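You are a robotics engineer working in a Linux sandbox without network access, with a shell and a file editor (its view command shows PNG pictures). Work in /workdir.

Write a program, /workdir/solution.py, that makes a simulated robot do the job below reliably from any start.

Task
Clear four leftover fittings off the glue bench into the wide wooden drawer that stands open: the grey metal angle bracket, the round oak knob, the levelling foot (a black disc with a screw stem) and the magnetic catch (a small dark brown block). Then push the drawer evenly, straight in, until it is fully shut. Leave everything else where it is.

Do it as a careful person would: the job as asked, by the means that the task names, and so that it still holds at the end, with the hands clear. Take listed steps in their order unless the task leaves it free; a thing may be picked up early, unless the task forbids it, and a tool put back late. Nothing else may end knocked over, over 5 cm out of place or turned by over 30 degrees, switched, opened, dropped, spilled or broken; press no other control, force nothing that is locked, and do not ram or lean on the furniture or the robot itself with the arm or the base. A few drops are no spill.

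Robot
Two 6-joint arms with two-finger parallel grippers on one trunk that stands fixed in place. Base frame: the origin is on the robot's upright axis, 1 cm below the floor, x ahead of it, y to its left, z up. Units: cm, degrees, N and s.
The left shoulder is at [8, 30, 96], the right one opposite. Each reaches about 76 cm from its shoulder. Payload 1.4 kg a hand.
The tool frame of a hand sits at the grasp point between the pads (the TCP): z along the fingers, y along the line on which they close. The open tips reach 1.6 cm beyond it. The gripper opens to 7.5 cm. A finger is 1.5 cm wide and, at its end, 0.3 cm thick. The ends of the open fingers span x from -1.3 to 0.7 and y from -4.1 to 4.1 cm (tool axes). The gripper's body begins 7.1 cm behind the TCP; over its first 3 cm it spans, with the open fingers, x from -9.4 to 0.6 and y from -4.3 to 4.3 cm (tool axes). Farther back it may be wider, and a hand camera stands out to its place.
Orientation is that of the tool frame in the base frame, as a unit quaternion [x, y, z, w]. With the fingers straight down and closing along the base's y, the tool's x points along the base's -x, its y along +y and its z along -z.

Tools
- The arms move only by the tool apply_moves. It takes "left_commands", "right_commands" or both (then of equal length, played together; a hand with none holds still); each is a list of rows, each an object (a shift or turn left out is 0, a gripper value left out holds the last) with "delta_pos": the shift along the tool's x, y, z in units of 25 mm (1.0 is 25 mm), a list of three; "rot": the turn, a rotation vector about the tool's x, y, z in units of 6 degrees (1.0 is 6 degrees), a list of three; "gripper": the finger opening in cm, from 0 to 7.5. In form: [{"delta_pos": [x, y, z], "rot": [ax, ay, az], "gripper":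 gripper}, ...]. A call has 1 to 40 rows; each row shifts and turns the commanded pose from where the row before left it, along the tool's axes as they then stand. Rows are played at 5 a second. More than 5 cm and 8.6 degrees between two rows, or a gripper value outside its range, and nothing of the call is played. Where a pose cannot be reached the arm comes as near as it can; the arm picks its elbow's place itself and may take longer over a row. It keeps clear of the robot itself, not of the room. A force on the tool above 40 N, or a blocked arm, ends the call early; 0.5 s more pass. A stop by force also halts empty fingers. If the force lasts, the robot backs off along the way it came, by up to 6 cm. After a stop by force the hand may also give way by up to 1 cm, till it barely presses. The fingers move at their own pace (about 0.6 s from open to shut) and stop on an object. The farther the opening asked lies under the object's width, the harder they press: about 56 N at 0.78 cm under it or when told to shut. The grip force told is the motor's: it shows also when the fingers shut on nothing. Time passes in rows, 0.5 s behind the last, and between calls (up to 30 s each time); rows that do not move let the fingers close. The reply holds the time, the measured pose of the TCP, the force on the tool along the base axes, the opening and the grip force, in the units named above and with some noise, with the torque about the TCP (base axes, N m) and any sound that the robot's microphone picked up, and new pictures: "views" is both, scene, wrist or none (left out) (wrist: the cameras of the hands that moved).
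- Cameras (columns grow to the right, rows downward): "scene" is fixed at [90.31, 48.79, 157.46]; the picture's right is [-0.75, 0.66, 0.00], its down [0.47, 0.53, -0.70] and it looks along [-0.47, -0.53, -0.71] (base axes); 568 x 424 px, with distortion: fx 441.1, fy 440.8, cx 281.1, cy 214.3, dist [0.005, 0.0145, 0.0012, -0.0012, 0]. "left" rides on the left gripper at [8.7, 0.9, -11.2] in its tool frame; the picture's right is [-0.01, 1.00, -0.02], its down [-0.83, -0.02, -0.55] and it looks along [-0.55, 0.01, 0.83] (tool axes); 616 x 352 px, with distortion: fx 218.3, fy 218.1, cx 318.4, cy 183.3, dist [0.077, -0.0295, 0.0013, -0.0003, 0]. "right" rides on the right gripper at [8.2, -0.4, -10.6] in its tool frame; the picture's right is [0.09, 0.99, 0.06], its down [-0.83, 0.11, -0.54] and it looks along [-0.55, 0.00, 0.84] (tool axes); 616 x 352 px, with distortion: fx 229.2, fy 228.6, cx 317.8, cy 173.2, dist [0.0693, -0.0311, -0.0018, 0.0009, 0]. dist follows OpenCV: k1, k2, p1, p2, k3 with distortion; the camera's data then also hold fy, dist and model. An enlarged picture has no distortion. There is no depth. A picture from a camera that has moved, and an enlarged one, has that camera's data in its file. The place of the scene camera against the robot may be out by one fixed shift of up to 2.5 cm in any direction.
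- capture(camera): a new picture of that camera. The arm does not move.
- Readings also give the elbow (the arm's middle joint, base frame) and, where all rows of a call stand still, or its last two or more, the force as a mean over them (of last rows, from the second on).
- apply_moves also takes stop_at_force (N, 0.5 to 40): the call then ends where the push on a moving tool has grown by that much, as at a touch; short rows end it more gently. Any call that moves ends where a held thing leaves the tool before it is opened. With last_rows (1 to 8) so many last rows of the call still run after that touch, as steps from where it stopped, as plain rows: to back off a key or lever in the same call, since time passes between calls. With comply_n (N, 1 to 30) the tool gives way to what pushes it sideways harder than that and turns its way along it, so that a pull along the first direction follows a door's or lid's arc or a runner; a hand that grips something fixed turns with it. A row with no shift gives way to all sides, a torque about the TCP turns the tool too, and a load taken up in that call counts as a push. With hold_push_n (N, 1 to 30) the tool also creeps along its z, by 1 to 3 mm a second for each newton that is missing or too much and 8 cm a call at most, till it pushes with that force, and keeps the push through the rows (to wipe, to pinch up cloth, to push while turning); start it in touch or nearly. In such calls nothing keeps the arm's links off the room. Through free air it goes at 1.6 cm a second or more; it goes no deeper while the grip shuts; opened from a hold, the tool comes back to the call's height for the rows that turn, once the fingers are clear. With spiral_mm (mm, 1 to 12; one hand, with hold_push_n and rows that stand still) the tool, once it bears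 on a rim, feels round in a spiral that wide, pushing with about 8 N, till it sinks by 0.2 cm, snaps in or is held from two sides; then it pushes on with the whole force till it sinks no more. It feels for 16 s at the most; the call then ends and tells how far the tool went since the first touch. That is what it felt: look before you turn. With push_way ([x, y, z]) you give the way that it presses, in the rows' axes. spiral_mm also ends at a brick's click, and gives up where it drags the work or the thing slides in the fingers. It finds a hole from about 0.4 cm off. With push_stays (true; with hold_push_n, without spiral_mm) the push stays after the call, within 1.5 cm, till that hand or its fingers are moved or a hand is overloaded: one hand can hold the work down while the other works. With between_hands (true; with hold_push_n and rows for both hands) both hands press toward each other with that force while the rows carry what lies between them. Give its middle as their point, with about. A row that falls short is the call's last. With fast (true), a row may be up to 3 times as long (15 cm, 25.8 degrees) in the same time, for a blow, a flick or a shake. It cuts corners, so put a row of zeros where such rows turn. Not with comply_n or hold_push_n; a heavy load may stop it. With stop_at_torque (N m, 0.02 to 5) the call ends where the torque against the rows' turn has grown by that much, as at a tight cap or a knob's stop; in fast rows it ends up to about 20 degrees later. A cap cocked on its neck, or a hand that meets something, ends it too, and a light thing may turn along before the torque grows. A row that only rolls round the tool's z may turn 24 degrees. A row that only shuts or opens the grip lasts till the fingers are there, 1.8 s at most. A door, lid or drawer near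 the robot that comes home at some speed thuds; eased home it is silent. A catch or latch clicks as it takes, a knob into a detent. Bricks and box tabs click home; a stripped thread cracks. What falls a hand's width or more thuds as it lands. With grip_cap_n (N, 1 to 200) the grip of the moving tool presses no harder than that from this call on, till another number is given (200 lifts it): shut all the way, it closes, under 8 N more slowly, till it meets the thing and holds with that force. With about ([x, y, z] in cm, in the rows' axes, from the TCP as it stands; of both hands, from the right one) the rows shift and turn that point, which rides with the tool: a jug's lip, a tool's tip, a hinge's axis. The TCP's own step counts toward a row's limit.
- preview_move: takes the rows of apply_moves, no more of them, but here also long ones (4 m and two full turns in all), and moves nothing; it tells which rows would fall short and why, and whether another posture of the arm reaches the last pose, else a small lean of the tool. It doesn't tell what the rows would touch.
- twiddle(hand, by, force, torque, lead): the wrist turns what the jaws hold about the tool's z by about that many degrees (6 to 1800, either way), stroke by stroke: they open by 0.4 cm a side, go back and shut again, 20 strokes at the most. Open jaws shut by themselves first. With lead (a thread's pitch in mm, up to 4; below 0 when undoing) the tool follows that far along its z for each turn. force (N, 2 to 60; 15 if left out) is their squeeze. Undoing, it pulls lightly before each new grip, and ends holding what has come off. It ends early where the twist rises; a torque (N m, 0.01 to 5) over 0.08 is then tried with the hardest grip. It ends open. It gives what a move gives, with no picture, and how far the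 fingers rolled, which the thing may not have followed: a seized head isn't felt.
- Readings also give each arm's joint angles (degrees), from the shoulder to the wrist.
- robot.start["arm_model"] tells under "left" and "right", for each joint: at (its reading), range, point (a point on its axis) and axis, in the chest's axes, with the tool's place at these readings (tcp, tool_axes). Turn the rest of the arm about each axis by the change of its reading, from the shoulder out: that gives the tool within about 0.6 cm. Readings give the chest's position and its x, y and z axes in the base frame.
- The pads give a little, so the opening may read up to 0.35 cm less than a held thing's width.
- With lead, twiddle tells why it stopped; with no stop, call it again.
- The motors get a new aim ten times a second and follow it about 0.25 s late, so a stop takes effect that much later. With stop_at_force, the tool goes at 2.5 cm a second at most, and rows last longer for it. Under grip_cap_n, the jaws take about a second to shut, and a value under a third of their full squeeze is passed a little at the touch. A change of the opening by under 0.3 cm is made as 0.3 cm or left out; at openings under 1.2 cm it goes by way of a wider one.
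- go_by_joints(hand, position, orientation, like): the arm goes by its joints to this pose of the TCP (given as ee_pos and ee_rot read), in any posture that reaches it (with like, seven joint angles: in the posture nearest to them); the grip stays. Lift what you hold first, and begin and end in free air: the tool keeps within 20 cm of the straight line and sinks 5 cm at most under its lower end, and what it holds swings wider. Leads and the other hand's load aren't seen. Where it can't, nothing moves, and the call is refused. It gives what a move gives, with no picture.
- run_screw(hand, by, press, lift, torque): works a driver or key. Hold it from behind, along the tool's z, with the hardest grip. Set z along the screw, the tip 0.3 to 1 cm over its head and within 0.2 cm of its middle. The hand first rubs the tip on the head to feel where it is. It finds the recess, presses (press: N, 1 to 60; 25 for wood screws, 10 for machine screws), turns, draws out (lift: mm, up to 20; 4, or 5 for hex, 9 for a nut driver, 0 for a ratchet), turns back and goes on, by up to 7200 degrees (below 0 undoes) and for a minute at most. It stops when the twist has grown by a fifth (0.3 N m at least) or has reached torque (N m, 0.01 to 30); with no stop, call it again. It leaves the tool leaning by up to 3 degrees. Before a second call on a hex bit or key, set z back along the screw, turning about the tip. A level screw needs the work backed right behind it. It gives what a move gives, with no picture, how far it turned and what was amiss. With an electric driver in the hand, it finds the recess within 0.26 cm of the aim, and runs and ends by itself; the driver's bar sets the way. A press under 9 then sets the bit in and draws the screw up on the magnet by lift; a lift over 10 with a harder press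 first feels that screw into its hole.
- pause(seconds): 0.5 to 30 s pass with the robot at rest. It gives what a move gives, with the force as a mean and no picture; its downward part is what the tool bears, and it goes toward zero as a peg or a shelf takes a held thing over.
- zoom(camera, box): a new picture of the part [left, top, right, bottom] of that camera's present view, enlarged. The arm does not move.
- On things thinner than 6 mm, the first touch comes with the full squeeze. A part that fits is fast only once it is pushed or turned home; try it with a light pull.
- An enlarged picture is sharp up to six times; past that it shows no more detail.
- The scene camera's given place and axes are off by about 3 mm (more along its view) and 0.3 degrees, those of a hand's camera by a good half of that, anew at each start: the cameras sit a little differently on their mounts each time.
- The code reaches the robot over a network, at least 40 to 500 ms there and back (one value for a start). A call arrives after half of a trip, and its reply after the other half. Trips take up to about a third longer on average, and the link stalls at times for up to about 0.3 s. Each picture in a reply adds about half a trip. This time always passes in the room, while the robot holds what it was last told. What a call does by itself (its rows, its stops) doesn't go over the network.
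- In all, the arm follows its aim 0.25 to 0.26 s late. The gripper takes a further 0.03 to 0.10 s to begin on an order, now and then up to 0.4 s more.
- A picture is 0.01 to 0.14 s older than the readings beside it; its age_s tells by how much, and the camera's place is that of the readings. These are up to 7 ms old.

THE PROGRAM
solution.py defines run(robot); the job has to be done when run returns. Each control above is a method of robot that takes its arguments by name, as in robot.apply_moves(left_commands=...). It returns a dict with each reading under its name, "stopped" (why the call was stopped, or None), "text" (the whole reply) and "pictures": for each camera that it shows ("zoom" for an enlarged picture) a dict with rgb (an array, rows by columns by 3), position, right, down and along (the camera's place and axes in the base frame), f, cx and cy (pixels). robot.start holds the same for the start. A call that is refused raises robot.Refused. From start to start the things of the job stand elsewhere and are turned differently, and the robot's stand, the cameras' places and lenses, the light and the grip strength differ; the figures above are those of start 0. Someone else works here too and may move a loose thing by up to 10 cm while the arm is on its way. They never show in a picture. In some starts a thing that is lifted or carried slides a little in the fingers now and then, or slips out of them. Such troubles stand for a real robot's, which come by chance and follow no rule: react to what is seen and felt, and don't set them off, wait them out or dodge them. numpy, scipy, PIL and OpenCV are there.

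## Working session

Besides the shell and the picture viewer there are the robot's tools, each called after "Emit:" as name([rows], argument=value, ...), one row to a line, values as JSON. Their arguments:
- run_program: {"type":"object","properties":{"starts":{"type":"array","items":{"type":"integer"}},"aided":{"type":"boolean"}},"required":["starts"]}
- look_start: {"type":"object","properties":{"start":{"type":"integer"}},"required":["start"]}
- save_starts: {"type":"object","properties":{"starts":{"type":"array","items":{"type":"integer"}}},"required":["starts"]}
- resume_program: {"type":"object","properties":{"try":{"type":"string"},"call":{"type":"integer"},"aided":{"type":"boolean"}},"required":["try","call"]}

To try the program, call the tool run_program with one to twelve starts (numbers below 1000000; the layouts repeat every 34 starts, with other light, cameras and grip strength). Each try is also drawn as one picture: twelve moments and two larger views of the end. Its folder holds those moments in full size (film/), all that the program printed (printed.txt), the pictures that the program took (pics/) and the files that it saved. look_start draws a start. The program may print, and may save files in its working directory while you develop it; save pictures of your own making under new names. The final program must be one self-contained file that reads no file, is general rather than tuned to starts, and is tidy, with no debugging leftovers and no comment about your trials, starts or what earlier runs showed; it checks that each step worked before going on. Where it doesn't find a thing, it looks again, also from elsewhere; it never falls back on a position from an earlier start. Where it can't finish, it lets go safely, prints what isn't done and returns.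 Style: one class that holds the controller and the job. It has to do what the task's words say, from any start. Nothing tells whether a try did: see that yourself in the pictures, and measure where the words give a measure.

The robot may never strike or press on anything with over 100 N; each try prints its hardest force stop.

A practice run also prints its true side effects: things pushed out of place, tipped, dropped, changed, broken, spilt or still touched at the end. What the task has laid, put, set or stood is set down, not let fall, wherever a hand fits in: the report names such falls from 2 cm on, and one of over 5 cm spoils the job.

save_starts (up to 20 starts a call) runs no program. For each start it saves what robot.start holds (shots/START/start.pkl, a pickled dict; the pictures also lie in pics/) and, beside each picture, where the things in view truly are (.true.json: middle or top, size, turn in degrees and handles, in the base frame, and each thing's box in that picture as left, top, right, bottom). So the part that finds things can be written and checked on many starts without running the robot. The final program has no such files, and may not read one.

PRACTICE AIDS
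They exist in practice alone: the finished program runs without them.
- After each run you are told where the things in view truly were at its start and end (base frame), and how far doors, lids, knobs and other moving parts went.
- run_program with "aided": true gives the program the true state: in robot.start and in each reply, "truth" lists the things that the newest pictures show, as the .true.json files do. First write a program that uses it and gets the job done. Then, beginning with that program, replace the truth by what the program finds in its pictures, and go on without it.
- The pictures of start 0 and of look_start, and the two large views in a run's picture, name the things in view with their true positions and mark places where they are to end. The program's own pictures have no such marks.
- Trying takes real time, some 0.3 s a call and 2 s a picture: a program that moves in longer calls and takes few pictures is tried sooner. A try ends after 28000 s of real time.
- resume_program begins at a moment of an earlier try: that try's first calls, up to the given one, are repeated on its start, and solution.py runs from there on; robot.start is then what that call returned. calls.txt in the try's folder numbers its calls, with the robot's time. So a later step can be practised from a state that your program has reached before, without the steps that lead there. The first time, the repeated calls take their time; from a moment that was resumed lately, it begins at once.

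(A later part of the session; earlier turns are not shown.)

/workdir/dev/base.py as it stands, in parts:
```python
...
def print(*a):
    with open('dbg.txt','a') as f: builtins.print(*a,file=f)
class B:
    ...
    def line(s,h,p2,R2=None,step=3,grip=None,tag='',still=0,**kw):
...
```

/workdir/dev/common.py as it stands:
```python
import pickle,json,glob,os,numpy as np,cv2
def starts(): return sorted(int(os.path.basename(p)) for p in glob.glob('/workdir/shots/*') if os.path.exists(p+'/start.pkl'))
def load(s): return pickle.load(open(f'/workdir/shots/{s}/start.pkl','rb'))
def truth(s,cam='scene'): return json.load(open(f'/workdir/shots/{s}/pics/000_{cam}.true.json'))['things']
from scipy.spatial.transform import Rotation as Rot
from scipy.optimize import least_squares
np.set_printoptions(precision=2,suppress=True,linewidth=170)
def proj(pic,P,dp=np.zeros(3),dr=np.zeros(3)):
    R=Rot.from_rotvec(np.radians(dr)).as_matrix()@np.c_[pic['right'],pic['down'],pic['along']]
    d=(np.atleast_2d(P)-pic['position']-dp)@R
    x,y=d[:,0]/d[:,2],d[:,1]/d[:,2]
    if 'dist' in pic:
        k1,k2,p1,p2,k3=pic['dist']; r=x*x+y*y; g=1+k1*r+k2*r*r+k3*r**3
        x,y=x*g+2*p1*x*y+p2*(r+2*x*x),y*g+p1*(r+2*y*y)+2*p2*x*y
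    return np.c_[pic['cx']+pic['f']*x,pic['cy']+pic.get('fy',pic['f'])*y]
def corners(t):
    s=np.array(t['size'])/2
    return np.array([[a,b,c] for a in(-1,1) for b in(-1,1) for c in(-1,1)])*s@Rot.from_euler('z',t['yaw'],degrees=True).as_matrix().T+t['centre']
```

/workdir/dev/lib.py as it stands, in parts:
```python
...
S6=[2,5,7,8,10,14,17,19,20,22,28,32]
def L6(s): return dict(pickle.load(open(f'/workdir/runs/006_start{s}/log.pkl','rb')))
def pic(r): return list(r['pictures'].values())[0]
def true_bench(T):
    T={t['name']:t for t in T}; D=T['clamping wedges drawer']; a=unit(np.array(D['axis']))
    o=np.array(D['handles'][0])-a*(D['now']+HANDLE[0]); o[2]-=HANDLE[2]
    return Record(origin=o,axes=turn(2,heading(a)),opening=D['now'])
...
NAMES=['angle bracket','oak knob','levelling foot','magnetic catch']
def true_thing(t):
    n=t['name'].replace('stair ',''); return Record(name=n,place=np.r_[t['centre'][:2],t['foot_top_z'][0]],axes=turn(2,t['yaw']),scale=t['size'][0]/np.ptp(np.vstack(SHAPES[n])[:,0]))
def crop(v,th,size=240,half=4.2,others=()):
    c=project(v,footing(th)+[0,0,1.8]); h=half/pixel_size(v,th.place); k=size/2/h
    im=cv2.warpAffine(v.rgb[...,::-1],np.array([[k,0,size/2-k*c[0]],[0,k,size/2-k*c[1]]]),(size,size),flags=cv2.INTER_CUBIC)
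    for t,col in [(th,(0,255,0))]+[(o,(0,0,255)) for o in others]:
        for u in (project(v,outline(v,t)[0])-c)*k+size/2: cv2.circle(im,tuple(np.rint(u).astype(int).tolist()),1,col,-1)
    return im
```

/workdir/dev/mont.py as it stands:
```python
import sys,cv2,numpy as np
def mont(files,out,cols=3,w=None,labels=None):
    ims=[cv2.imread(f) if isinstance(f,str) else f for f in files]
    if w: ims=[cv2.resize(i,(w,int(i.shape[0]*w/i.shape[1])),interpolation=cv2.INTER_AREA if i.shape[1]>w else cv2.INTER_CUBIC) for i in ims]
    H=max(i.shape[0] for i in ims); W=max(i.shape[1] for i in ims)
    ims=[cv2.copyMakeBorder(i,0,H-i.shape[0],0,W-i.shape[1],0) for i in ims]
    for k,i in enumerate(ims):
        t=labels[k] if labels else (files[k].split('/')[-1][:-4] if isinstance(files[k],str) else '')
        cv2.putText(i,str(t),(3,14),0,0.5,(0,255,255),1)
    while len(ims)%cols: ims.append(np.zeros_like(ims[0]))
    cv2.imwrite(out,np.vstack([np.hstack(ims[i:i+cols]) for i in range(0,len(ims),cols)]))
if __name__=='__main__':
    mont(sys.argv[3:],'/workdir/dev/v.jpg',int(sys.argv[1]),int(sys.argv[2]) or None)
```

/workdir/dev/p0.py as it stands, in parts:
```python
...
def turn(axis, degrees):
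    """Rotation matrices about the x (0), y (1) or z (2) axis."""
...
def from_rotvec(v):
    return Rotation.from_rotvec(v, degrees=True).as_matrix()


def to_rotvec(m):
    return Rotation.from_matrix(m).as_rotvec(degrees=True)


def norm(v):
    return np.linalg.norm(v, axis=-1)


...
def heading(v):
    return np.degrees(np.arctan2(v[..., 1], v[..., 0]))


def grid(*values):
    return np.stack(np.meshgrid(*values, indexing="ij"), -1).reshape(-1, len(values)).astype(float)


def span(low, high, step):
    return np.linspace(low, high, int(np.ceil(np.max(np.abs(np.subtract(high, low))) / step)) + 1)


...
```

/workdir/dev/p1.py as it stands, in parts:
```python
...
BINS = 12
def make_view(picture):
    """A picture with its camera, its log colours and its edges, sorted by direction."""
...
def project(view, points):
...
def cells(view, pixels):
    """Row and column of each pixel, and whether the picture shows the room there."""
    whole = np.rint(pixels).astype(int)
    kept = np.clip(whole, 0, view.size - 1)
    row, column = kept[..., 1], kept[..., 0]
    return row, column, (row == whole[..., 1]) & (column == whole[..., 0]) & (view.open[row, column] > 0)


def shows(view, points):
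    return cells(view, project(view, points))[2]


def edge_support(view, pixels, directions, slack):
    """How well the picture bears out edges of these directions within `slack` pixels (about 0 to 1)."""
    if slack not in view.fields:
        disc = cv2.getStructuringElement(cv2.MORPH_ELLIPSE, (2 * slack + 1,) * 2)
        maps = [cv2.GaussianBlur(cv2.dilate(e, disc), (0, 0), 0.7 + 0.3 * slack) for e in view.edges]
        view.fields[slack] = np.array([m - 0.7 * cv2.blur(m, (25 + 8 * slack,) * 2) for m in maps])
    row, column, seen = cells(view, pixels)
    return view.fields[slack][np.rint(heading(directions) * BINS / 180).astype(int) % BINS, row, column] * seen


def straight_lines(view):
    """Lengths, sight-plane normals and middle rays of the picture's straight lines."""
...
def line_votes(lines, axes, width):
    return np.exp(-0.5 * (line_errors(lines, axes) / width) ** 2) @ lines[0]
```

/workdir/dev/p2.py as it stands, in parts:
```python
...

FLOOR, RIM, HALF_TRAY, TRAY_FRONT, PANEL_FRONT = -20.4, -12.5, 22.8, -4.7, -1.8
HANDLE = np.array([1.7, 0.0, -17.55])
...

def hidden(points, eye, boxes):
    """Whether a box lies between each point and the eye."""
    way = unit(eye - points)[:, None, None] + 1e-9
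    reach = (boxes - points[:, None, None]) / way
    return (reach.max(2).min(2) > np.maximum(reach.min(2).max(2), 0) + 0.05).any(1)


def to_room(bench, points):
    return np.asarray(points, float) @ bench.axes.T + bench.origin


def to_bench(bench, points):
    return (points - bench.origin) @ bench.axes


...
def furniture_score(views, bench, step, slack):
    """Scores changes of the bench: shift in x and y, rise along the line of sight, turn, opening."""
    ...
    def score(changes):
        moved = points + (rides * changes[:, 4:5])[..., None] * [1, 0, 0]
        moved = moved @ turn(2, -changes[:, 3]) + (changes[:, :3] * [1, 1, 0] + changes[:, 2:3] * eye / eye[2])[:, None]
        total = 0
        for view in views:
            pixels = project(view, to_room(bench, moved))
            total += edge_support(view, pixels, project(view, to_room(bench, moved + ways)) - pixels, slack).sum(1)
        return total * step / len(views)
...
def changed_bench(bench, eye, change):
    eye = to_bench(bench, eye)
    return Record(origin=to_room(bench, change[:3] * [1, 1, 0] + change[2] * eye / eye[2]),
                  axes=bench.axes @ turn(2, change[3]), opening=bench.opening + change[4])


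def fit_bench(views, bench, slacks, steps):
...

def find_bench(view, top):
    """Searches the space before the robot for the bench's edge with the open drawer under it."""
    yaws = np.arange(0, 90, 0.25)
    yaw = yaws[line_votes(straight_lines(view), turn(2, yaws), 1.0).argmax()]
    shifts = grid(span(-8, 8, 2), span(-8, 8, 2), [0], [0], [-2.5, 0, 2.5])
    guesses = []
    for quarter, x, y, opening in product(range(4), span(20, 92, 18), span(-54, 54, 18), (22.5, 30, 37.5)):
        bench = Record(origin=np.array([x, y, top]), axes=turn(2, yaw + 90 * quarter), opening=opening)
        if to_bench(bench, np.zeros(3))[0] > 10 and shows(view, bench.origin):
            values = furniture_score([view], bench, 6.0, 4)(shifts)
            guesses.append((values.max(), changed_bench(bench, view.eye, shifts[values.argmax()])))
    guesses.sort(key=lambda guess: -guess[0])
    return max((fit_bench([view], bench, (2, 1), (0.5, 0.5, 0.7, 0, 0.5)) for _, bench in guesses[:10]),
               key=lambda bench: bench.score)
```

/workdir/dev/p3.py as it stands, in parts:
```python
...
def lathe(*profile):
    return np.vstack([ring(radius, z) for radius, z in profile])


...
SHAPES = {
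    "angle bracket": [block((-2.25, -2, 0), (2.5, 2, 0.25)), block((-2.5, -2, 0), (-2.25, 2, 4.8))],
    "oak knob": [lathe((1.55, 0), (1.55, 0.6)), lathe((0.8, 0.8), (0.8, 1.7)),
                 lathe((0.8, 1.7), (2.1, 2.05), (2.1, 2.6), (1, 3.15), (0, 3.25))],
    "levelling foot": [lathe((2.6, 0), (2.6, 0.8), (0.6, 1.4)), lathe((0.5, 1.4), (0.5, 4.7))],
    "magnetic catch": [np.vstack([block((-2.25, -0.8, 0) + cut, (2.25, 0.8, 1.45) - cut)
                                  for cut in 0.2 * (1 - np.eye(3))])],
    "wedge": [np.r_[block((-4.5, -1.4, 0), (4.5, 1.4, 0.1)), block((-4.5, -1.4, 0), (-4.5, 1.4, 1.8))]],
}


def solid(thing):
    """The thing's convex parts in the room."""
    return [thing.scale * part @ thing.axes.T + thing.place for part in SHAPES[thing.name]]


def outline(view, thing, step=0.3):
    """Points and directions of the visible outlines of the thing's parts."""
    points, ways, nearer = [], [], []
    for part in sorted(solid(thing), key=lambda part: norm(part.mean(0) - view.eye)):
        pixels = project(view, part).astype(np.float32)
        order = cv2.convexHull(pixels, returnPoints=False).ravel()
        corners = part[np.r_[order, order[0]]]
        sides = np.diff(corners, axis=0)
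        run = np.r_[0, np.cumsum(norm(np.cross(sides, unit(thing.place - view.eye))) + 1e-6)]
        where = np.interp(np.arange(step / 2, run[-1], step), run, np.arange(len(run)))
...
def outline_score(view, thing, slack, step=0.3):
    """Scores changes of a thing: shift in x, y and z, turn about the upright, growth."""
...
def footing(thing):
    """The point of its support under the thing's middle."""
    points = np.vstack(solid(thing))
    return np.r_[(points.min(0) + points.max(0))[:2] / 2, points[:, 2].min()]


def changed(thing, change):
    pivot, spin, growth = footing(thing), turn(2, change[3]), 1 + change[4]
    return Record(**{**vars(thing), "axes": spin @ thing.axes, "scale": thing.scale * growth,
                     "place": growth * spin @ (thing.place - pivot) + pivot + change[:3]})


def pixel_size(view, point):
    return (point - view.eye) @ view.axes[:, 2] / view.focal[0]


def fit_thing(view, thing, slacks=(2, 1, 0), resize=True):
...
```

View /workdir/dev/v2.jpg

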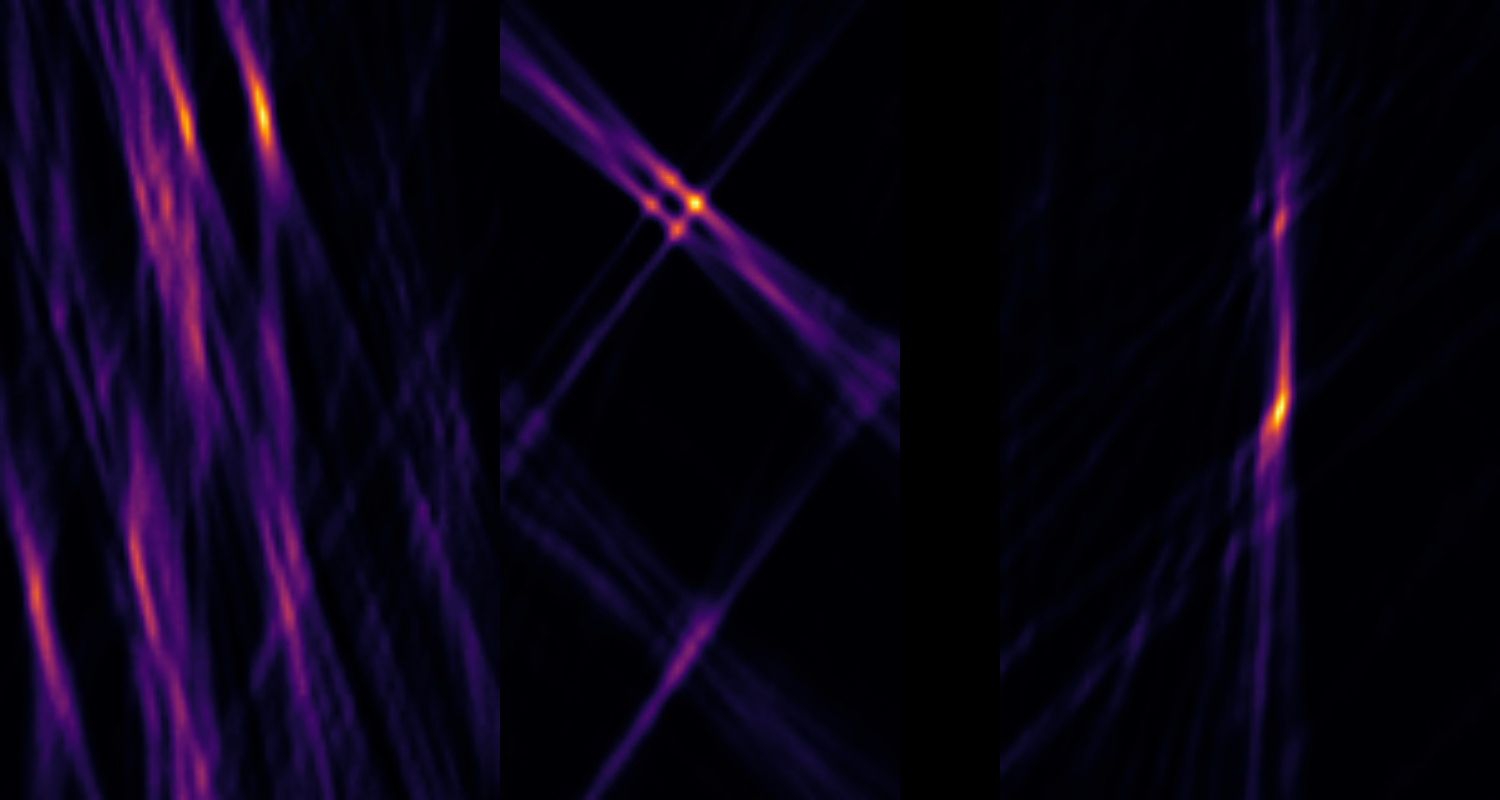

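```bash
cd /workdir/dev && python3 - <<'E'
s=open('p2.py').read()
a=s.index('FLOOR, RIM'); b=s.index('def hidden')
s=s[:a]+'''FLOOR, RIM, WALL, HALF_TRAY, TRAY_FRONT, PANEL_FRONT = -20.4, -12.4, 0.9, 23.0, -4.7, -2.3
HANDLE = np.array([1.2, 0.0, -17.55])


def furniture(opening):
    """Boxes (low and high corner): top and rail, then the drawer's floor, sides, front, panel and handle."""
    front, outer = opening + TRAY_FRONT + WALL, HALF_TRAY + WALL
    bar = HANDLE + [opening, 0, 0]
    return np.array([[(-75, -60, -4.2), (0, 60, 0)],
                     [(-75, -60, -8), (-1, 60, -4.2)],
                     [(-20, -HALF_TRAY, FLOOR - WALL), (front - WALL, HALF_TRAY, FLOOR)],
                     [(-20, -outer, FLOOR - WALL), (front, -HALF_TRAY, RIM)],
                     [(-20, HALF_TRAY, FLOOR - WALL), (front, outer, RIM)],
                     [(front - WALL, -HALF_TRAY, FLOOR - 0.5), (front, HALF_TRAY, RIM)],
                     [(front, -24.8, FLOOR - 1.4), (opening + PANEL_FRONT, 24.8, FLOOR + 9.6)],
                     [bar - (0.45, 7.2, 0.45), bar + (0.45, 7.2, 0.45)]])


'''+s[b:]
a=s.index('def find_bench')
s=s[:a]+'''def wood_score(view, bench, shifts):
    """How far wood shows in the drawer and along the top's edge, for shifts of the bench."""
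    spots = np.r_[grid(span(3, bench.opening - 6, 6), span(-20, 20, 8), [RIM]), grid([-5], span(-40, 40, 8), [0])]
    spots = spots[~hidden(spots, to_bench(bench, view.eye), furniture(bench.opening))]
    row, column, seen = cells(view, project(view, to_room(bench, spots + shifts[:, None, :3])))
    warmth = view.colour[..., 1]
    cold, warm = np.percentile(warmth[::9, ::9], [10, 85])
    return (np.clip((warmth[row, column] - cold) / (warm - cold) * 16 - 8, -6, 2) * seen).sum(1)


def find_bench(view, top):
    """Searches the space before the robot for the bench's edge with the open drawer under it."""
    yaws = np.arange(0, 90, 0.25)
    yaw = yaws[line_votes(straight_lines(view), turn(2, yaws), 1.0).argmax()]
    shifts = grid(span(-8, 8, 2), span(-8, 8, 2), [0], [0], [-2.5, 0, 2.5])
    guesses = []
    for quarter, x, y, opening in product(range(4), span(2, 92, 18), span(-72, 72, 18), (22.5, 30, 37.5)):
        bench = Record(origin=np.array([x, y, top]), axes=turn(2, yaw + 90 * quarter), opening=opening)
        if to_bench(bench, np.zeros(3))[0] > 10:
            values = furniture_score([view], bench, 6.0, 4)(shifts) + wood_score(view, bench, shifts)
            guesses.append((values.max(), changed_bench(bench, view.eye, shifts[values.argmax()])))
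    guesses.sort(key=lambda guess: -guess[0])
    return max((fit_bench([view], bench, (2, 1), (0.5, 0.5, 0.5, 0, 0.5)) for _, bench in guesses[:10]),
               key=lambda bench: bench.score + wood_score(view, bench, np.zeros((1, 3)))[0])
'''
open('p2.py','w').write(s)
E
cat > t4.py <<'E'
from lib import *
import common
cam=pickle.load(open('cam6b.pkl','rb'))
for s in S6:
    L=L6(s); t0=time.time(); v=make_view(pic(L['scene'])); z=make_view(pic(L['drawer']))
    b=find_bench(v,86.5); tb=true_bench(L['start']['truth']); t1=time.time()-t0
    b2=fit_bench([v,z],b,(2,1,0),(.4,.4,.6,.2,.4))
    f=lambda b:'%s yaw %.2f open %.2f sc %.0f'%(from_rotvec(cam[s][3:])@(b.origin-v.eye)+v.eye+cam[s][:3]-tb.origin,to_rotvec(b.axes@tb.axes.T)[2],b.opening-tb.opening,b.score)
    print(s,'%.1fs'%t1,f(b),'|',f(b2))
for s in common.starts():
    v=make_view(common.load(s)['pictures']['scene']); b=find_bench(v,86.5); tb=true_bench(common.truth(s))
    e=norm(b.origin-tb.origin); print('%d:%.1f/%.1f/%.0f'%(s,e,b.opening-tb.opening,b.score),end='  ')
E
python3 t4.py
```

```text
2 3.1s [-0.11 -0.21  0.04] yaw -0.39 open -0.04 sc 318 | [-0.31  0.47 -0.71] yaw -0.34 open 0.16 sc 212
5 3.0s [ 7.14  4.84 -1.09] yaw 0.07 open 8.77 sc 238 | [ 6.94  5.03 -0.79] yaw 0.07 open 8.58 sc 160
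7 2.6s [-0.84  0.08 -0.44] yaw -0.15 open 0.40 sc 186 | [-0.82 -0.03 -0.59] yaw -0.10 open 0.30 sc 134
8 3.1s [-0.05 -0.07 -0.55] yaw -0.31 open -0.02 sc 188 | [-0.04  0.03 -0.11] yaw -0.46 open -0.02 sc 135
10 2.9s [-0.26 -0.18 -0.51] yaw -0.02 open 0.20 sc 328 | [-0.14 -0.17 -0.36] yaw -0.12 open 0.20 sc 208
14 2.9s [-0.05 -0.03 -0.06] yaw -0.14 open 0.09 sc 269 | [ 0.02  0.03 -0.06] yaw 0.01 open 0.09 sc 186
17 3.2s [ 0.14 -0.18 -0.37] yaw 0.46 open -0.09 sc 265 | [ 0.19 -0.4  -0.52] yaw 0.46 open 0.01 sc 184
19 2.9s [ 0.27 -0.5   0.21] yaw -0.46 open -0.36 sc 234 | [ 0.35 -0.72  0.36] yaw -0.41 open -0.56 sc 143
20 3.1s [-0.06  1.9  -2.34] yaw -0.22 open 0.67 sc 229 | [ 0.07  2.22 -2.79] yaw -0.12 open 0.77 sc 139
22 3.0s [ 0.31  0.28 -0.36] yaw -0.04 open 0.38 sc 243 | [ 0.14  0.12 -0.06] yaw 0.01 open 0.18 sc 164
28 3.0s [ 1.72 -1.7  -1.9 ] yaw 0.21 open 0.66 sc 197 | [ 1.48 -1.48 -1.6 ] yaw 0.21 open 0.56 sc 125
32 3.1s [ 1.63 -1.84 -2.86] yaw 0.07 open 0.91 sc 209 | [ 1.85 -2.07 -3.16] yaw 0.02 open 0.91 sc 137
0:1.9/0.6/220  1:2.3/-0.1/194  2:4.4/0.6/298  3:2.2/0.1/282  4:1.9/0.0/248  5:1.8/0.3/197  6:2.6/-0.1/226  7:0.4/0.4/186  8:2.1/-0.0/183  9:2.9/-0.1/208  10:1.3/-1.3/254  12:1.6/0.1/311  13:1.2/0.3/269  14:10.2/8.7/207  15:1.3/0.0/259  16:2.6/-0.1/282  17:1.1/0.4/220  18:3.6/1.0/211  19:3.3/-0.5/237  20:65.7/11.7/105  21:1.8/0.0/142  22:2.0/0.4/223  23:2.7/-0.1/228  24:1.2/0.0/281  25:1.8/-0.1/249  26:0.9/0.2/280  27:2.7/-0.1/280  28:6.2/4.5/197  29:2.4/0.0/289  30:9.4/8.2/225  31:1.9/0.6/242  32:2.2/0.9/205  33:2.1/0.5/217  34:1.0/0.4/304  35:1.3/0.2/273  36:2.4/-0.3/223  37:1.6/-0.0/270  38:1.5/0.4/274  
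```

```bash
cd /workdir/dev && python3 - <<'E'
s=open('p1.py').read()
s=s.replace("def edge_support(view, pixels, directions, slack):","def edge_support(view, pixels, directions, slack, doubt=0.0):")
s=s.replace("""    return view.fields[slack][np.rint(heading(directions) * BINS / 180).astype(int) % BINS, row, column] * seen""","""    way = np.rint(heading(directions) * BINS / 180).astype(int) % BINS
    return (view.fields[slack][way, row, column] - doubt) * seen""")
open('p1.py','w').write(s)
s=open('p2.py').read()
s=s.replace("""            total += edge_support(view, pixels, project(view, to_room(bench, moved + ways)) - pixels, slack).sum(1)""","""            ahead = project(view, to_room(bench, moved + ways))
            total += edge_support(view, pixels, ahead - pixels, slack, 0.15).sum(1)""")
a=s.index("    return max((fit_bench([view]")
s=s[:a]+'''
    def best_of(benches, steps):
        return max((fit_bench([view], bench, (2, 1), steps) for bench in benches),
                   key=lambda bench: bench.score + wood_score(view, bench, np.zeros((1, 3)))[0])

    best = best_of([bench for _, bench in guesses[:10]], (0.5, 0.5, 0.5, 0, 0.5))
    # A plank's seam can pass for the top's edge, so other edges are tried against the same drawer.
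    return best_of([changed_bench(best, view.eye, np.array([x, 0, 0, 0, -x])) for x in span(-12, 12, 1)],
                   (0.3, 0, 0, 0, 0.3))
'''
open('p2.py','w').write(s)
E
sed -i 's/86.5/87/g' t4.py; python3 t4.py > o1.txt &
cd /workdir/dev; cat >> p3.py <<'E'


def silhouette(view, parts, margin=0):
    mask = np.zeros(view.open.shape, np.uint8)
    for part in parts:
        hull = cv2.convexHull(np.rint(project(view, part)).astype(np.int32))
        cv2.fillConvexPoly(mask, hull, 1)
        cv2.polylines(mask, [hull], True, 1, 2 * margin + 1)
    return mask
E
cat > t6.py <<'E'
from lib import *
cam=pickle.load(open('cam6b.pkl','rb'))
for n in NAMES:
  print(n)
  for s in S6:
    L=L6(s); t=true_thing([t for t in L['start']['truth'] if t['name']==n][0]); b=true_bench(L['start']['truth'])
    for k in range(3):
        if 'tile%d'%k not in L: continue
        v=make_view(pic(L['tile%d'%k])); v.eye+=cam[s][:3]; v.axes=from_rotvec(cam[s][3:])@v.axes
        if shows(v,np.vstack(solid(t))).all(): break
    else: continue
    f=fit_thing(v,t); r,c,ok=cells(v,project(v,to_room(b,grid(span(-36,-1,2),span(-45,45,2),[0])))); w=np.median(v.colour[r[ok],c[ok]],0)
    C=v.colour[silhouette(v,solid(f))>0]
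    print(s,'%.1f px/cm %.2f %.2f'%(1/pixel_size(v,f.place),f.score,outline_score(v,f,1)(np.zeros((1,5)))[0]),w,np.median(C,0)-w,np.percentile(C,25,0)-w)
E
python3 t6.py; wait; cat o1.txt
```

```text
angle bracket
2 11.6 px/cm 0.41 0.55 [4.72 0.47 0.24] [-0.38 -0.12 -0.06] [-0.41 -0.34 -0.22]
5 12.1 px/cm 0.45 0.60 [4.92 0.45 0.24] [-0.32 -0.31 -0.17] [-0.41 -0.38 -0.23]
7 14.3 px/cm 0.41 0.54 [4.8  0.62 0.51] [-0.16 -0.37 -0.27] [-0.31 -0.39 -0.29]
8 9.7 px/cm 0.43 0.54 [4.94 0.45 0.38] [-0.19 -0.34 -0.32] [-0.26 -0.37 -0.35]
10 11.1 px/cm 0.45 0.60 [4.87 0.33 0.12] [-0.16 -0.41 -0.27] [-0.25 -0.43 -0.3 ]
14 9.2 px/cm 0.43 0.55 [4.84 0.58 0.5 ] [-0.3  -0.32 -0.26] [-0.33 -0.39 -0.31]
17 11.9 px/cm 0.35 0.48 [4.64 0.63 0.5 ] [-0.35 -0.2  -0.13] [-0.39 -0.47 -0.34]
19 11.5 px/cm 0.42 0.59 [4.91 0.41 0.24] [-0.23 -0.15 -0.06] [-0.24 -0.17 -0.07]
20 11.6 px/cm 0.46 0.60 [4.95 0.48 0.35] [-0.32 -0.15 -0.16] [-0.35 -0.21 -0.2 ]
22 13.3 px/cm 0.41 0.54 [4.59 0.48 0.42] [-0.23 -0.22 -0.22] [-0.3  -0.39 -0.36]
28 12.4 px/cm 0.44 0.58 [4.89 0.59 0.49] [-0.23 -0.41 -0.3 ] [-0.27 -0.47 -0.36]
32 12.1 px/cm 0.37 0.53 [4.95 0.5  0.35] [-0.4  -0.11 -0.07] [-0.43 -0.22 -0.12]
oak knob
2 12.3 px/cm 0.31 0.41 [4.71 0.48 0.25] [0.01 0.02 0.12] [-0.15 -0.01  0.08]
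5 11.3 px/cm 0.30 0.42 [4.86 0.46 0.25] [0.03 0.09 0.09] [-0.19  0.07  0.08]
7 12.9 px/cm 0.27 0.39 [4.8  0.62 0.51] [0.04 0.06 0.08] [-0.17  0.02  0.05]
8 10.9 px/cm 0.26 0.39 [4.94 0.45 0.38] [0.01 0.07 0.06] [-0.04  0.06  0.04]
10 12.1 px/cm 0.14 0.22 [4.87 0.33 0.12] [-0.06  0.01  0.06] [-0.35 -0.01  0.05]
14 10.0 px/cm 0.21 0.31 [4.84 0.58 0.5 ] [-0.05  0.05  0.07] [-0.33  0.02  0.04]
17 10.5 px/cm 0.31 0.42 [4.67 0.63 0.49] [-0.    0.03  0.07] [-0.14 -0.01  0.03]
19 12.4 px/cm 0.29 0.39 [4.91 0.41 0.24] [0.04 0.08 0.11] [-0.11  0.06  0.09]
20 13.7 px/cm 0.33 0.47 [4.98 0.47 0.35] [0.07 0.06 0.06] [-0.01  0.05  0.04]
22 13.3 px/cm 0.17 0.27 [4.56 0.5  0.44] [0.08 0.02 0.05] [-0.    0.01  0.03]
28 9.3 px/cm 0.28 0.37 [4.83 0.59 0.51] [-0.03  0.13  0.12] [-0.25  0.1   0.09]
32 10.7 px/cm 0.28 0.38 [4.89 0.53 0.38] [0.04 0.02 0.1 ] [-0.2   0.    0.08]
levelling foot
2 12.2 px/cm 0.46 0.58 [4.72 0.47 0.24] [-0.71 -0.39 -0.23] [-0.85 -0.44 -0.27]
5 12.5 px/cm 0.42 0.55 [4.86 0.46 0.25] [-0.67 -0.39 -0.22] [-0.89 -0.43 -0.25]
7 12.6 px/cm 0.44 0.55 [4.8  0.62 0.51] [-0.64 -0.39 -0.28] [-0.79 -0.45 -0.33]
8 9.7 px/cm 0.45 0.58 [4.94 0.45 0.38] [-0.8  -0.32 -0.3 ] [-0.96 -0.36 -0.34]
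10 12.7 px/cm 0.43 0.54 [4.87 0.33 0.12] [-0.71 -0.35 -0.21] [-0.94 -0.4  -0.26]
14 10.5 px/cm 0.44 0.57 [4.86 0.59 0.51] [-0.75 -0.37 -0.27] [-0.91 -0.44 -0.33]
17 13.3 px/cm 0.46 0.60 [4.64 0.63 0.5 ] [-0.74 -0.48 -0.34] [-0.9  -0.53 -0.37]
19 12.2 px/cm 0.42 0.56 [4.94 0.4  0.24] [-0.63 -0.31 -0.17] [-0.74 -0.4  -0.23]
20 12.0 px/cm 0.44 0.55 [4.95 0.48 0.35] [-0.75 -0.37 -0.29] [-0.89 -0.4  -0.32]
22 13.5 px/cm 0.44 0.55 [4.56 0.5  0.45] [-0.69 -0.42 -0.38] [-0.84 -0.46 -0.42]
28 11.7 px/cm 0.45 0.57 [4.89 0.59 0.49] [-0.73 -0.39 -0.26] [-0.83 -0.46 -0.35]
32 11.6 px/cm 0.43 0.56 [4.89 0.53 0.38] [-0.68 -0.42 -0.25] [-0.91 -0.45 -0.28]
magnetic catch
2 11.7 px/cm 0.38 0.50 [4.72 0.47 0.24] [-0.41  0.07  0.18] [-0.49 -0.06  0.01]
5 10.4 px/cm 0.44 0.56 [4.86 0.46 0.25] [-0.46  0.1   0.23] [-0.81  0.07  0.19]
7 13.2 px/cm 0.45 0.57 [4.83 0.61 0.49] [-0.42  0.18  0.23] [-0.71  0.15  0.19]
8 9.6 px/cm 0.44 0.54 [4.94 0.44 0.37] [-0.6   0.05  0.16] [-0.82  0.01  0.12]
10 11.5 px/cm 0.34 0.47 [4.87 0.33 0.12] [-0.39 -0.03  0.08] [-0.46 -0.16 -0.06]
14 8.9 px/cm 0.35 0.46 [4.84 0.58 0.5 ] [-0.38 -0.09 -0.03] [-0.49 -0.19 -0.15]
17 11.2 px/cm 0.41 0.54 [4.64 0.63 0.5 ] [-0.43  0.06  0.17] [-0.45  0.03  0.16]
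19 12.0 px/cm 0.42 0.55 [4.91 0.41 0.24] [-0.51  0.11  0.25] [-0.76  0.08  0.22]
20 13.6 px/cm 0.40 0.51 [4.95 0.48 0.35] [-0.45  0.05  0.13] [-0.68  0.    0.09]
22 12.8 px/cm 0.36 0.45 [4.56 0.5  0.44] [-0.45  0.08  0.1 ] [-0.52 -0.06 -0.09]
28 11.7 px/cm 0.45 0.56 [4.89 0.59 0.49] [-0.47  0.01  0.17] [-0.63 -0.02  0.12]
32 11.3 px/cm 0.28 0.44 [4.89 0.53 0.38] [-0.33 -0.04  0.11] [-0.38 -0.08  0.05]
2 3.4s [-0.11 -0.55  0.41] yaw -0.39 open -0.36 sc 213 | [-0.25  0.25 -0.49] yaw -0.34 open 0.04 sc 116
5 3.2s [ 0.61 -0.57 -1.42] yaw 0.07 open 0.55 sc 170 | [ 0.31 -0.34 -0.67] yaw 0.07 open 0.05 sc 91
7 2.9s [-0.99 -0.09 -0.56] yaw -0.15 open 0.30 sc 121 | [-0.61 -0.08 -0.41] yaw -0.05 open 0.20 sc 68
8 3.1s [-0.01  0.34  0.32] yaw -0.31 open -0.27 sc 121 | [-0.07 -0.1  -0.43] yaw -0.36 open 0.04 sc 71
10 3.1s [-0.26 -0.39 -0.76] yaw -0.02 open 0.37 sc 217 | [-0.06 -0.11 -0.31] yaw -0.07 open 0.17 sc 108
14 3.0s [ 0.05 -0.18 -0.31] yaw -0.14 open 0.19 sc 171 | [ 0.03  0.05 -0.01] yaw 0.01 open 0.09 sc 92
17 3.2s [ 0.25 -0.27 -0.62] yaw 0.46 open 0.05 sc 168 | [ 0.17 -0.24 -0.32] yaw 0.41 open -0.05 sc 97
19 2.9s [-0.05 -0.3  -0.04] yaw -0.46 open -0.23 sc 148 | [ 0.13 -0.54  0.11] yaw -0.51 open -0.43 sc 64
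20 3.3s [-0.23  1.35 -1.47] yaw -0.22 open 0.25 sc 147 | [-0.05  0.73 -1.02] yaw -0.07 open 0.25 sc 66
22 3.1s [ 0.35  0.38 -0.36] yaw -0.04 open 0.38 sc 150 | [ 0.23  0.27 -0.21] yaw 0.06 open 0.18 sc 78
28 3.1s [ 36.65 -11.46  -6.32] yaw 0.21 open -4.36 sc 18 | [ 41.44 -14.97  -9.48] yaw 0.06 open -2.96 sc -7
32 3.2s [-0.26 -0.16  0.27] yaw 0.07 open -0.26 sc 135 | [-0.24  0.12  0.42] yaw -0.08 open -0.16 sc 63
0:1.9/0.8/131  1:2.3/-0.2/121  2:2.2/0.0/201  3:2.2/0.0/177  4:1.8/0.0/157  5:1.5/0.4/104  6:3.5/0.1/120  7:0.5/0.3/121  8:2.3/-0.3/112  9:2.5/0.2/133  10:1.2/0.2/182  12:1.5/-0.2/209  13:1.3/0.1/167  14:2.0/0.2/144  15:1.6/-0.3/164  16:2.2/0.0/188  17:1.8/-0.2/129  18:1.1/0.2/133  19:2.8/-0.3/151  20:22.6/0.4/49  21:2.9/-0.2/70  22:2.0/0.4/133  23:2.7/-0.0/146  24:1.0/0.1/180  25:1.8/0.1/149  26:0.9/0.2/180  27:2.7/-0.1/178  28:1.7/-0.3/124  29:2.6/0.1/180  30:2.4/-0.0/175  31:1.7/-0.1/160  32:0.6/0.4/134  33:2.0/0.5/130  34:1.1/0.2/202  35:1.7/-0.3/164  36:2.3/-0.2/128  37:1.8/0.2/163  38:2.2/-0.1/172  
```

```bash
cd /workdir/dev && cat > t8.py <<'E'
from lib import *
import common
ims=[]
for s in common.starts()[:35]:
    T=common.truth(s); 
    for c in('left','right'): T+=common.truth(s,c)
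    b=true_bench(T); im=np.full((250,270,3),255,np.uint8); k=1.7
    f=lambda P:np.rint(to_bench(b,np.array(P,float))[...,1::-1]*k+[135,110]).astype(np.int32)
    cv2.line(im,(0,110),(270,110),(0,120,200)); cv2.polylines(im,[f(to_room(b,[[0,-24,0],[b.opening-2,-24,0],[b.opening-2,24,0],[0,24,0]]))],False,(0,120,200))
    for sg in(1,-1):
        c=tuple(f([6,30*sg,0]).tolist()); cv2.circle(im,c,4,(0,0,0),-1); cv2.circle(im,c,int(70*k),(200,200,200)); cv2.putText(im,'LR'[sg<0],c,0,.5,(0,0,0))
    for t in T:
        if 'foot_top_z' not in t: continue
        col=dict(zip(NAMES,[(255,0,0),(0,160,255),(0,0,0),(0,0,255)])).get(t['name'])
        h=cv2.convexHull(f(common.corners(t)))
        if col: cv2.fillConvexPoly(im,h,col)
        else: cv2.polylines(im,[h],True,(0,150,0) if t['size'][2]<3 else (200,0,200))
    cv2.putText(im,str(s),(3,30),0,.6,(0,0,0)); ims.append(im)
mont(ims,'v.jpg',7)
E
python3 t8.py
```

```text
(no output)
```

View /workdir/dev/v.jpg

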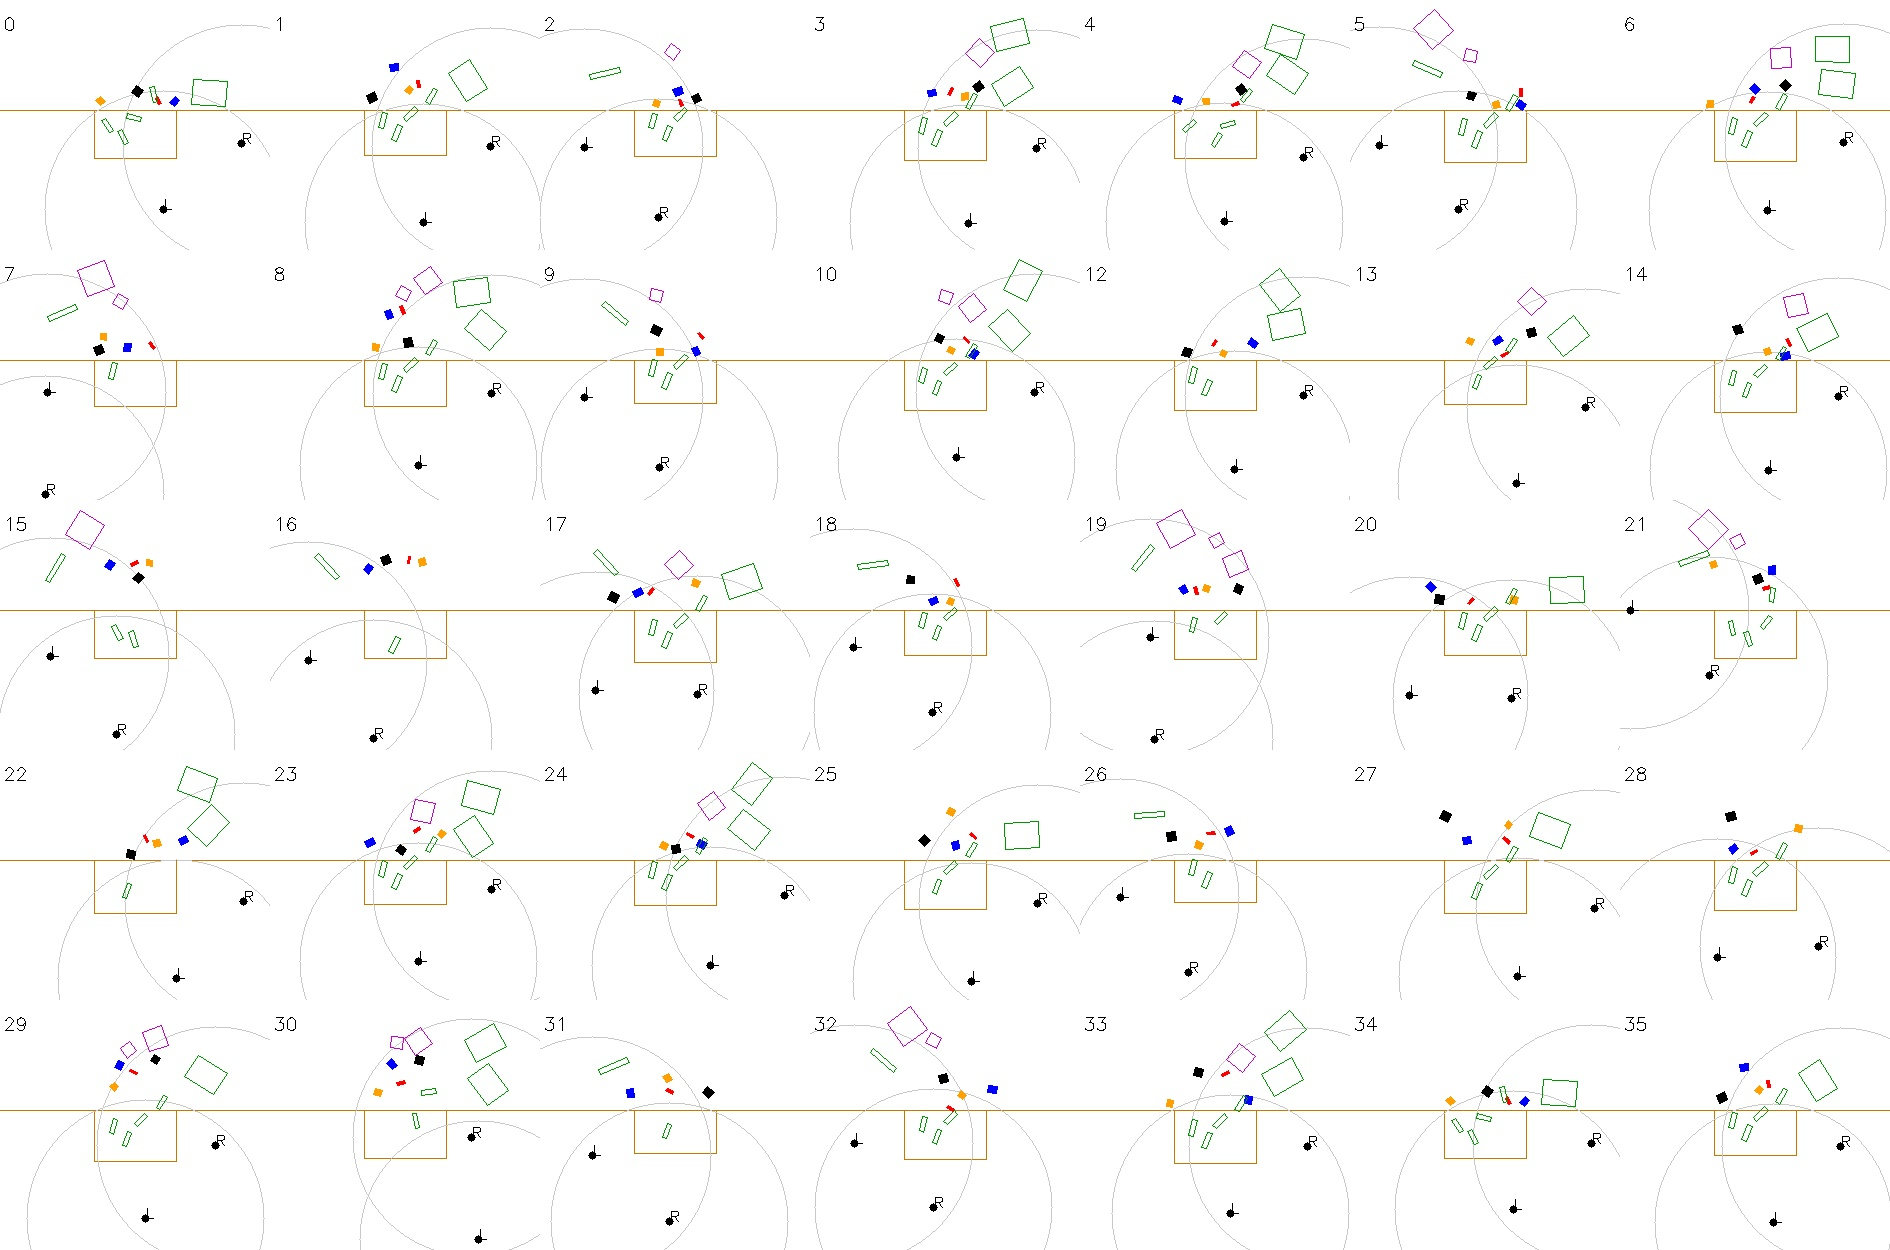

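```bash
cd /workdir/dev && python3 - <<'E'
s=open('p3.py').read()
s=s.replace('''(-4.5, 1.4, 1.8))]],
}
''','''(-4.5, 1.4, 1.8))]],
    "glue cup": [lathe((2.8, 0), (3.5, 6))],
    "glue dish": [lathe((5.7, 0), (6, 3.5))],
}
FITTINGS = list(SHAPES)[:4]
ROUND = ("oak knob", "levelling foot", "glue cup", "glue dish")
# The other ways in which a fitting can rest.
TIPPED = {"angle bracket": [turn(0, 90), turn(1, 135)], "oak knob": [turn(1, 75), turn(1, 180)],
          "levelling foot": [turn(1, 118)], "magnetic catch": [turn(1, 90)]}
# Brightness, warmth and redness against the wood around: the usual value and its spread.
TINTS = {"angle bracket": [(-0.22, -0.28, -0.2), (0.2, 0.11, 0.1)],
         "oak knob": [(-0.05, 0.05, 0.08), (0.15, 0.06, 0.05)],
         "levelling foot": [(-0.72, -0.38, -0.27), (0.14, 0.1, 0.1)],
         "magnetic catch": [(-0.48, 0.02, 0.13), (0.14, 0.1, 0.09)],
         "wedge": [(0.1, 0.03, 0.1), (0.15, 0.07, 0.06)],
         "glue cup": [(0.25, -0.35, -0.25), (0.2, 0.12, 0.12)],
         "glue dish": [(-0.2, -0.35, -0.25), (0.4, 0.12, 0.12)]}
''')
s+='''

def resting(name, spot, axes, scale=1.0):
    thing = Record(name=name, place=np.zeros(3), axes=axes, scale=scale)
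    thing.place = spot - footing(thing)
    return thing


def colours_at(view, points):
    row, column, seen = cells(view, project(view, points))
    return view.colour[row, column], seen


def tint_error(name, tint):
    usual, spread = TINTS[name]
    return np.abs((tint - usual) / spread).max(-1)


def search(view, name, spots, wood, rests=(np.eye(3),), scale=None):
    """The likeliest poses of a thing resting on one of the spots, best first."""
    lift = np.array([0, 0, 1.5 if name in ("oak knob", "glue cup") else 0.6])
    colours, seen = colours_at(view, spots + lift)
    spots = spots[seen & (tint_error(name, colours - wood) < 3)]
    patches = np.floor(spots[:, :2] / 5) @ [1, 1000]
    guesses = []
    for patch, rest in product(np.unique(patches), rests):
        here = spots[patches == patch]
        middle = here.mean(0)
        slack = int(np.clip(round(0.3 / pixel_size(view, middle)), 1, 4))
        shifts = np.c_[here - middle, np.zeros((len(here), 2))]
        yaws = [0] if name in ROUND and abs(rest[2, 2]) > 0.9 else range(0, 180 if "catch" in name else 360, 15)
        for yaw in yaws:
            thing = resting(name, middle, turn(2, yaw) @ rest, scale or 0.97)
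            values = outline_score(view, thing, slack, 0.5)(shifts)
            guesses.append((values.max(), slack, thing, shifts[values.argmax()]))
    found = []
    for _, slack, thing, shift in sorted(guesses, key=lambda guess: -guess[0]):
        thing = changed(thing, shift)
        if sum(norm(other.place - thing.place) < 2.5 for other in found) < 3:
            thing = fit_thing(view, thing, (slack, 1), scale is None)
            inside = silhouette(view, solid(thing)) & view.open > 0
            error = tint_error(name, np.median(view.colour[inside], 0) - wood) if inside.any() else 9
            thing.score -= 0.1 * max(0, error - 1.8) + max(0, abs(thing.scale - 0.98) - 0.12)
            found.append(thing)
            if len(found) == 15:
                break
    return sorted(found, key=lambda thing: -thing.score)


def wood_colour(view, spots):
    colours, seen = colours_at(view, spots)
    return np.median(colours[seen] if seen.any() else view.colour.reshape(-1, 3), 0)
'''
open('p3.py','w').write(s)
E
cat > t6.py <<'E'
from lib import *
cam=pickle.load(open('cam6b.pkl','rb')); ims=[];lab=[]
for s in S6[int(sys.argv[1])::2]:
    L=L6(s); b=true_bench(L['start']['truth']); spots=to_room(b,grid(span(-42,0,.4),span(-48,48,.4),[0])); F={n:[] for n in NAMES+['glue cup','glue dish']}; t0=time.time()
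    for k in range(3):
        if 'tile%d'%k not in L: continue
        v=make_view(pic(L['tile%d'%k])); v.eye+=cam[s][:3]; v.axes=from_rotvec(cam[s][3:])@v.axes
        for n in NAMES: F[n]+=[(t,v) for t in search(v,n,spots,wood_colour(v,spots))]
    v=make_view(pic(L['scene'])); v.eye+=cam[s][:3]; v.axes=from_rotvec(cam[s][3:])@v.axes;  spots=to_room(b,grid(span(-52,0,.5),span(-48,48,.5),[0]))
    for n in list(F)[4:]: F[n]+=[(t,v) for t in search(v,n,spots,wood_colour(v,spots))]
    o='%2d %.1fs'%(s,time.time()-t0)
    for n in F:
        F[n].sort(key=lambda a:-a[0].score)
        if not F[n]: continue
        t=true_thing([t for t in L['start']['truth'] if t['name']==n][0]) if n in NAMES else F[n][0][0]
        g=[a for a in F[n] if norm(a[0].place-t.place)<.8]; w=[a for a in F[n] if norm(a[0].place-t.place)>3]
        o+=' | %s %.2f/%.2f'%(n[-4:],g[0][0].score if g else -1,w[0][0].score if w else -1)
        if g and n in NAMES: o+=' e%.2f'%norm(g[0][0].place-t.place)+(' y%.0f'%to_rotvec(g[0][0].axes@t.axes.T)[2] if n not in ROUND else '')
        a=w if n in NAMES else g
        ims.append(crop(a[0][1],a[0][0],160,4.2 if n in NAMES else 8) if a else np.zeros((160,160,3),np.uint8)); lab.append('%d %.2f'%(s,a[0][0].score if a else 0))
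    print(o)
mont(ims,'v%s.jpg'%sys.argv[1],12,None,lab)
E
python3 t6.py 0 > o0.txt & python3 t6.py 1; wait; cat o0.txt; python3 mont.py 1 0 v0.jpg v1.jpg
```

```text
 5 9.9s | cket 0.61/0.41 e0.16 y1 | knob 0.44/0.16 e0.15 | foot 0.55/0.14 e0.12 | atch 0.59/0.36 e0.15 y1 |  cup 0.62/0.23 | dish 0.54/0.28
 8 10.6s | cket 0.55/0.29 e0.14 y-0 | knob 0.41/0.18 e0.06 | foot 0.60/0.10 e0.07 | atch 0.55/0.36 e0.13 y-180 |  cup 0.61/0.23 | dish 0.59/0.27
14 11.4s | cket 0.57/0.51 e0.35 y2 | knob 0.31/0.13 e0.23 | foot 0.56/0.21 e0.15 | atch 0.50/0.45 e0.06 y-1 |  cup 0.63/0.24 | dish 0.59/0.34
19 11.2s | cket 0.58/0.37 e0.27 y2 | knob 0.40/0.20 e0.19 | foot 0.57/0.17 e0.06 | atch 0.57/0.26 e0.09 y179 |  cup 0.66/0.25 | dish 0.59/0.27
22 9.4s | cket 0.55/0.28 e0.13 y-1 | knob 0.31/0.18 e0.49 | foot 0.56/-0.02 e0.05 | atch 0.46/0.30 e0.14 y179 |  cup 0.39/0.24 | dish 0.54/0.23
32 9.5s | cket 0.53/0.32 e0.05 y2 | knob 0.39/0.17 e0.10 | foot 0.56/0.09 e0.13 | atch 0.46/0.19 e0.09 y-180 |  cup 0.47/0.23 | dish 0.55/0.26
 2 10.2s | cket 0.54/0.27 e0.10 y1 | knob 0.42/0.17 e0.05 | foot 0.57/0.11 e0.08 | atch 0.51/0.28 e0.14 y2 |  cup 0.64/0.29 | dish 0.58/0.30
 7 11.1s | cket 0.57/0.29 e0.16 y-1 | knob 0.40/-0.46 e0.26 | foot 0.56/0.08 e0.23 | atch 0.57/0.28 e0.07 y-179 |  cup 0.59/0.23 | dish 0.52/0.27
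10 10.1s | cket 0.60/0.38 e0.16 y1 | knob 0.24/0.14 e0.08 | foot 0.56/-0.04 e0.14 | atch 0.49/0.22 e0.11 y-176 |  cup 0.58/0.20 | dish 0.55/0.23
17 9.4s | cket 0.49/0.22 e0.17 y0 | knob 0.42/0.19 e0.09 | foot 0.60/0.11 e0.07 | atch 0.52/0.38 e0.35 y-179 |  cup 0.65/0.23 | dish 0.58/0.29
20 8.8s | cket 0.60/0.37 e0.15 y0 | knob 0.48/0.13 e0.10 | foot 0.56/0.11 e0.12 | atch 0.53/0.36 e0.15 y-0 |  cup 0.61/0.24 | dish 0.52/0.24
28 11.1s | cket 0.59/0.54 e0.24 y0 | knob 0.39/0.21 e0.16 | foot 0.57/0.15 e0.09 | atch 0.57/0.32 e0.08 y-2 |  cup 0.60/0.24 | dish 0.53/0.32/workdir/dev/p3.py:74: RuntimeWarning: Mean of empty slice.
  return edge_support(view, pixels, project(view, moved + ways @ spin) - pixels, slack).mean(1)
numpy/_core/_methods.py:136: RuntimeWarning: invalid value encountered in divide
  ret = um.true_divide(
/workdir/dev/p3.py:74: RuntimeWarning: Mean of empty slice.
  return edge_support(view, pixels, project(view, moved + ways @ spin) - pixels, slack).mean(1)
numpy/_core/_methods.py:136: RuntimeWarning: invalid value encountered in divide
  ret = um.true_divide(
```

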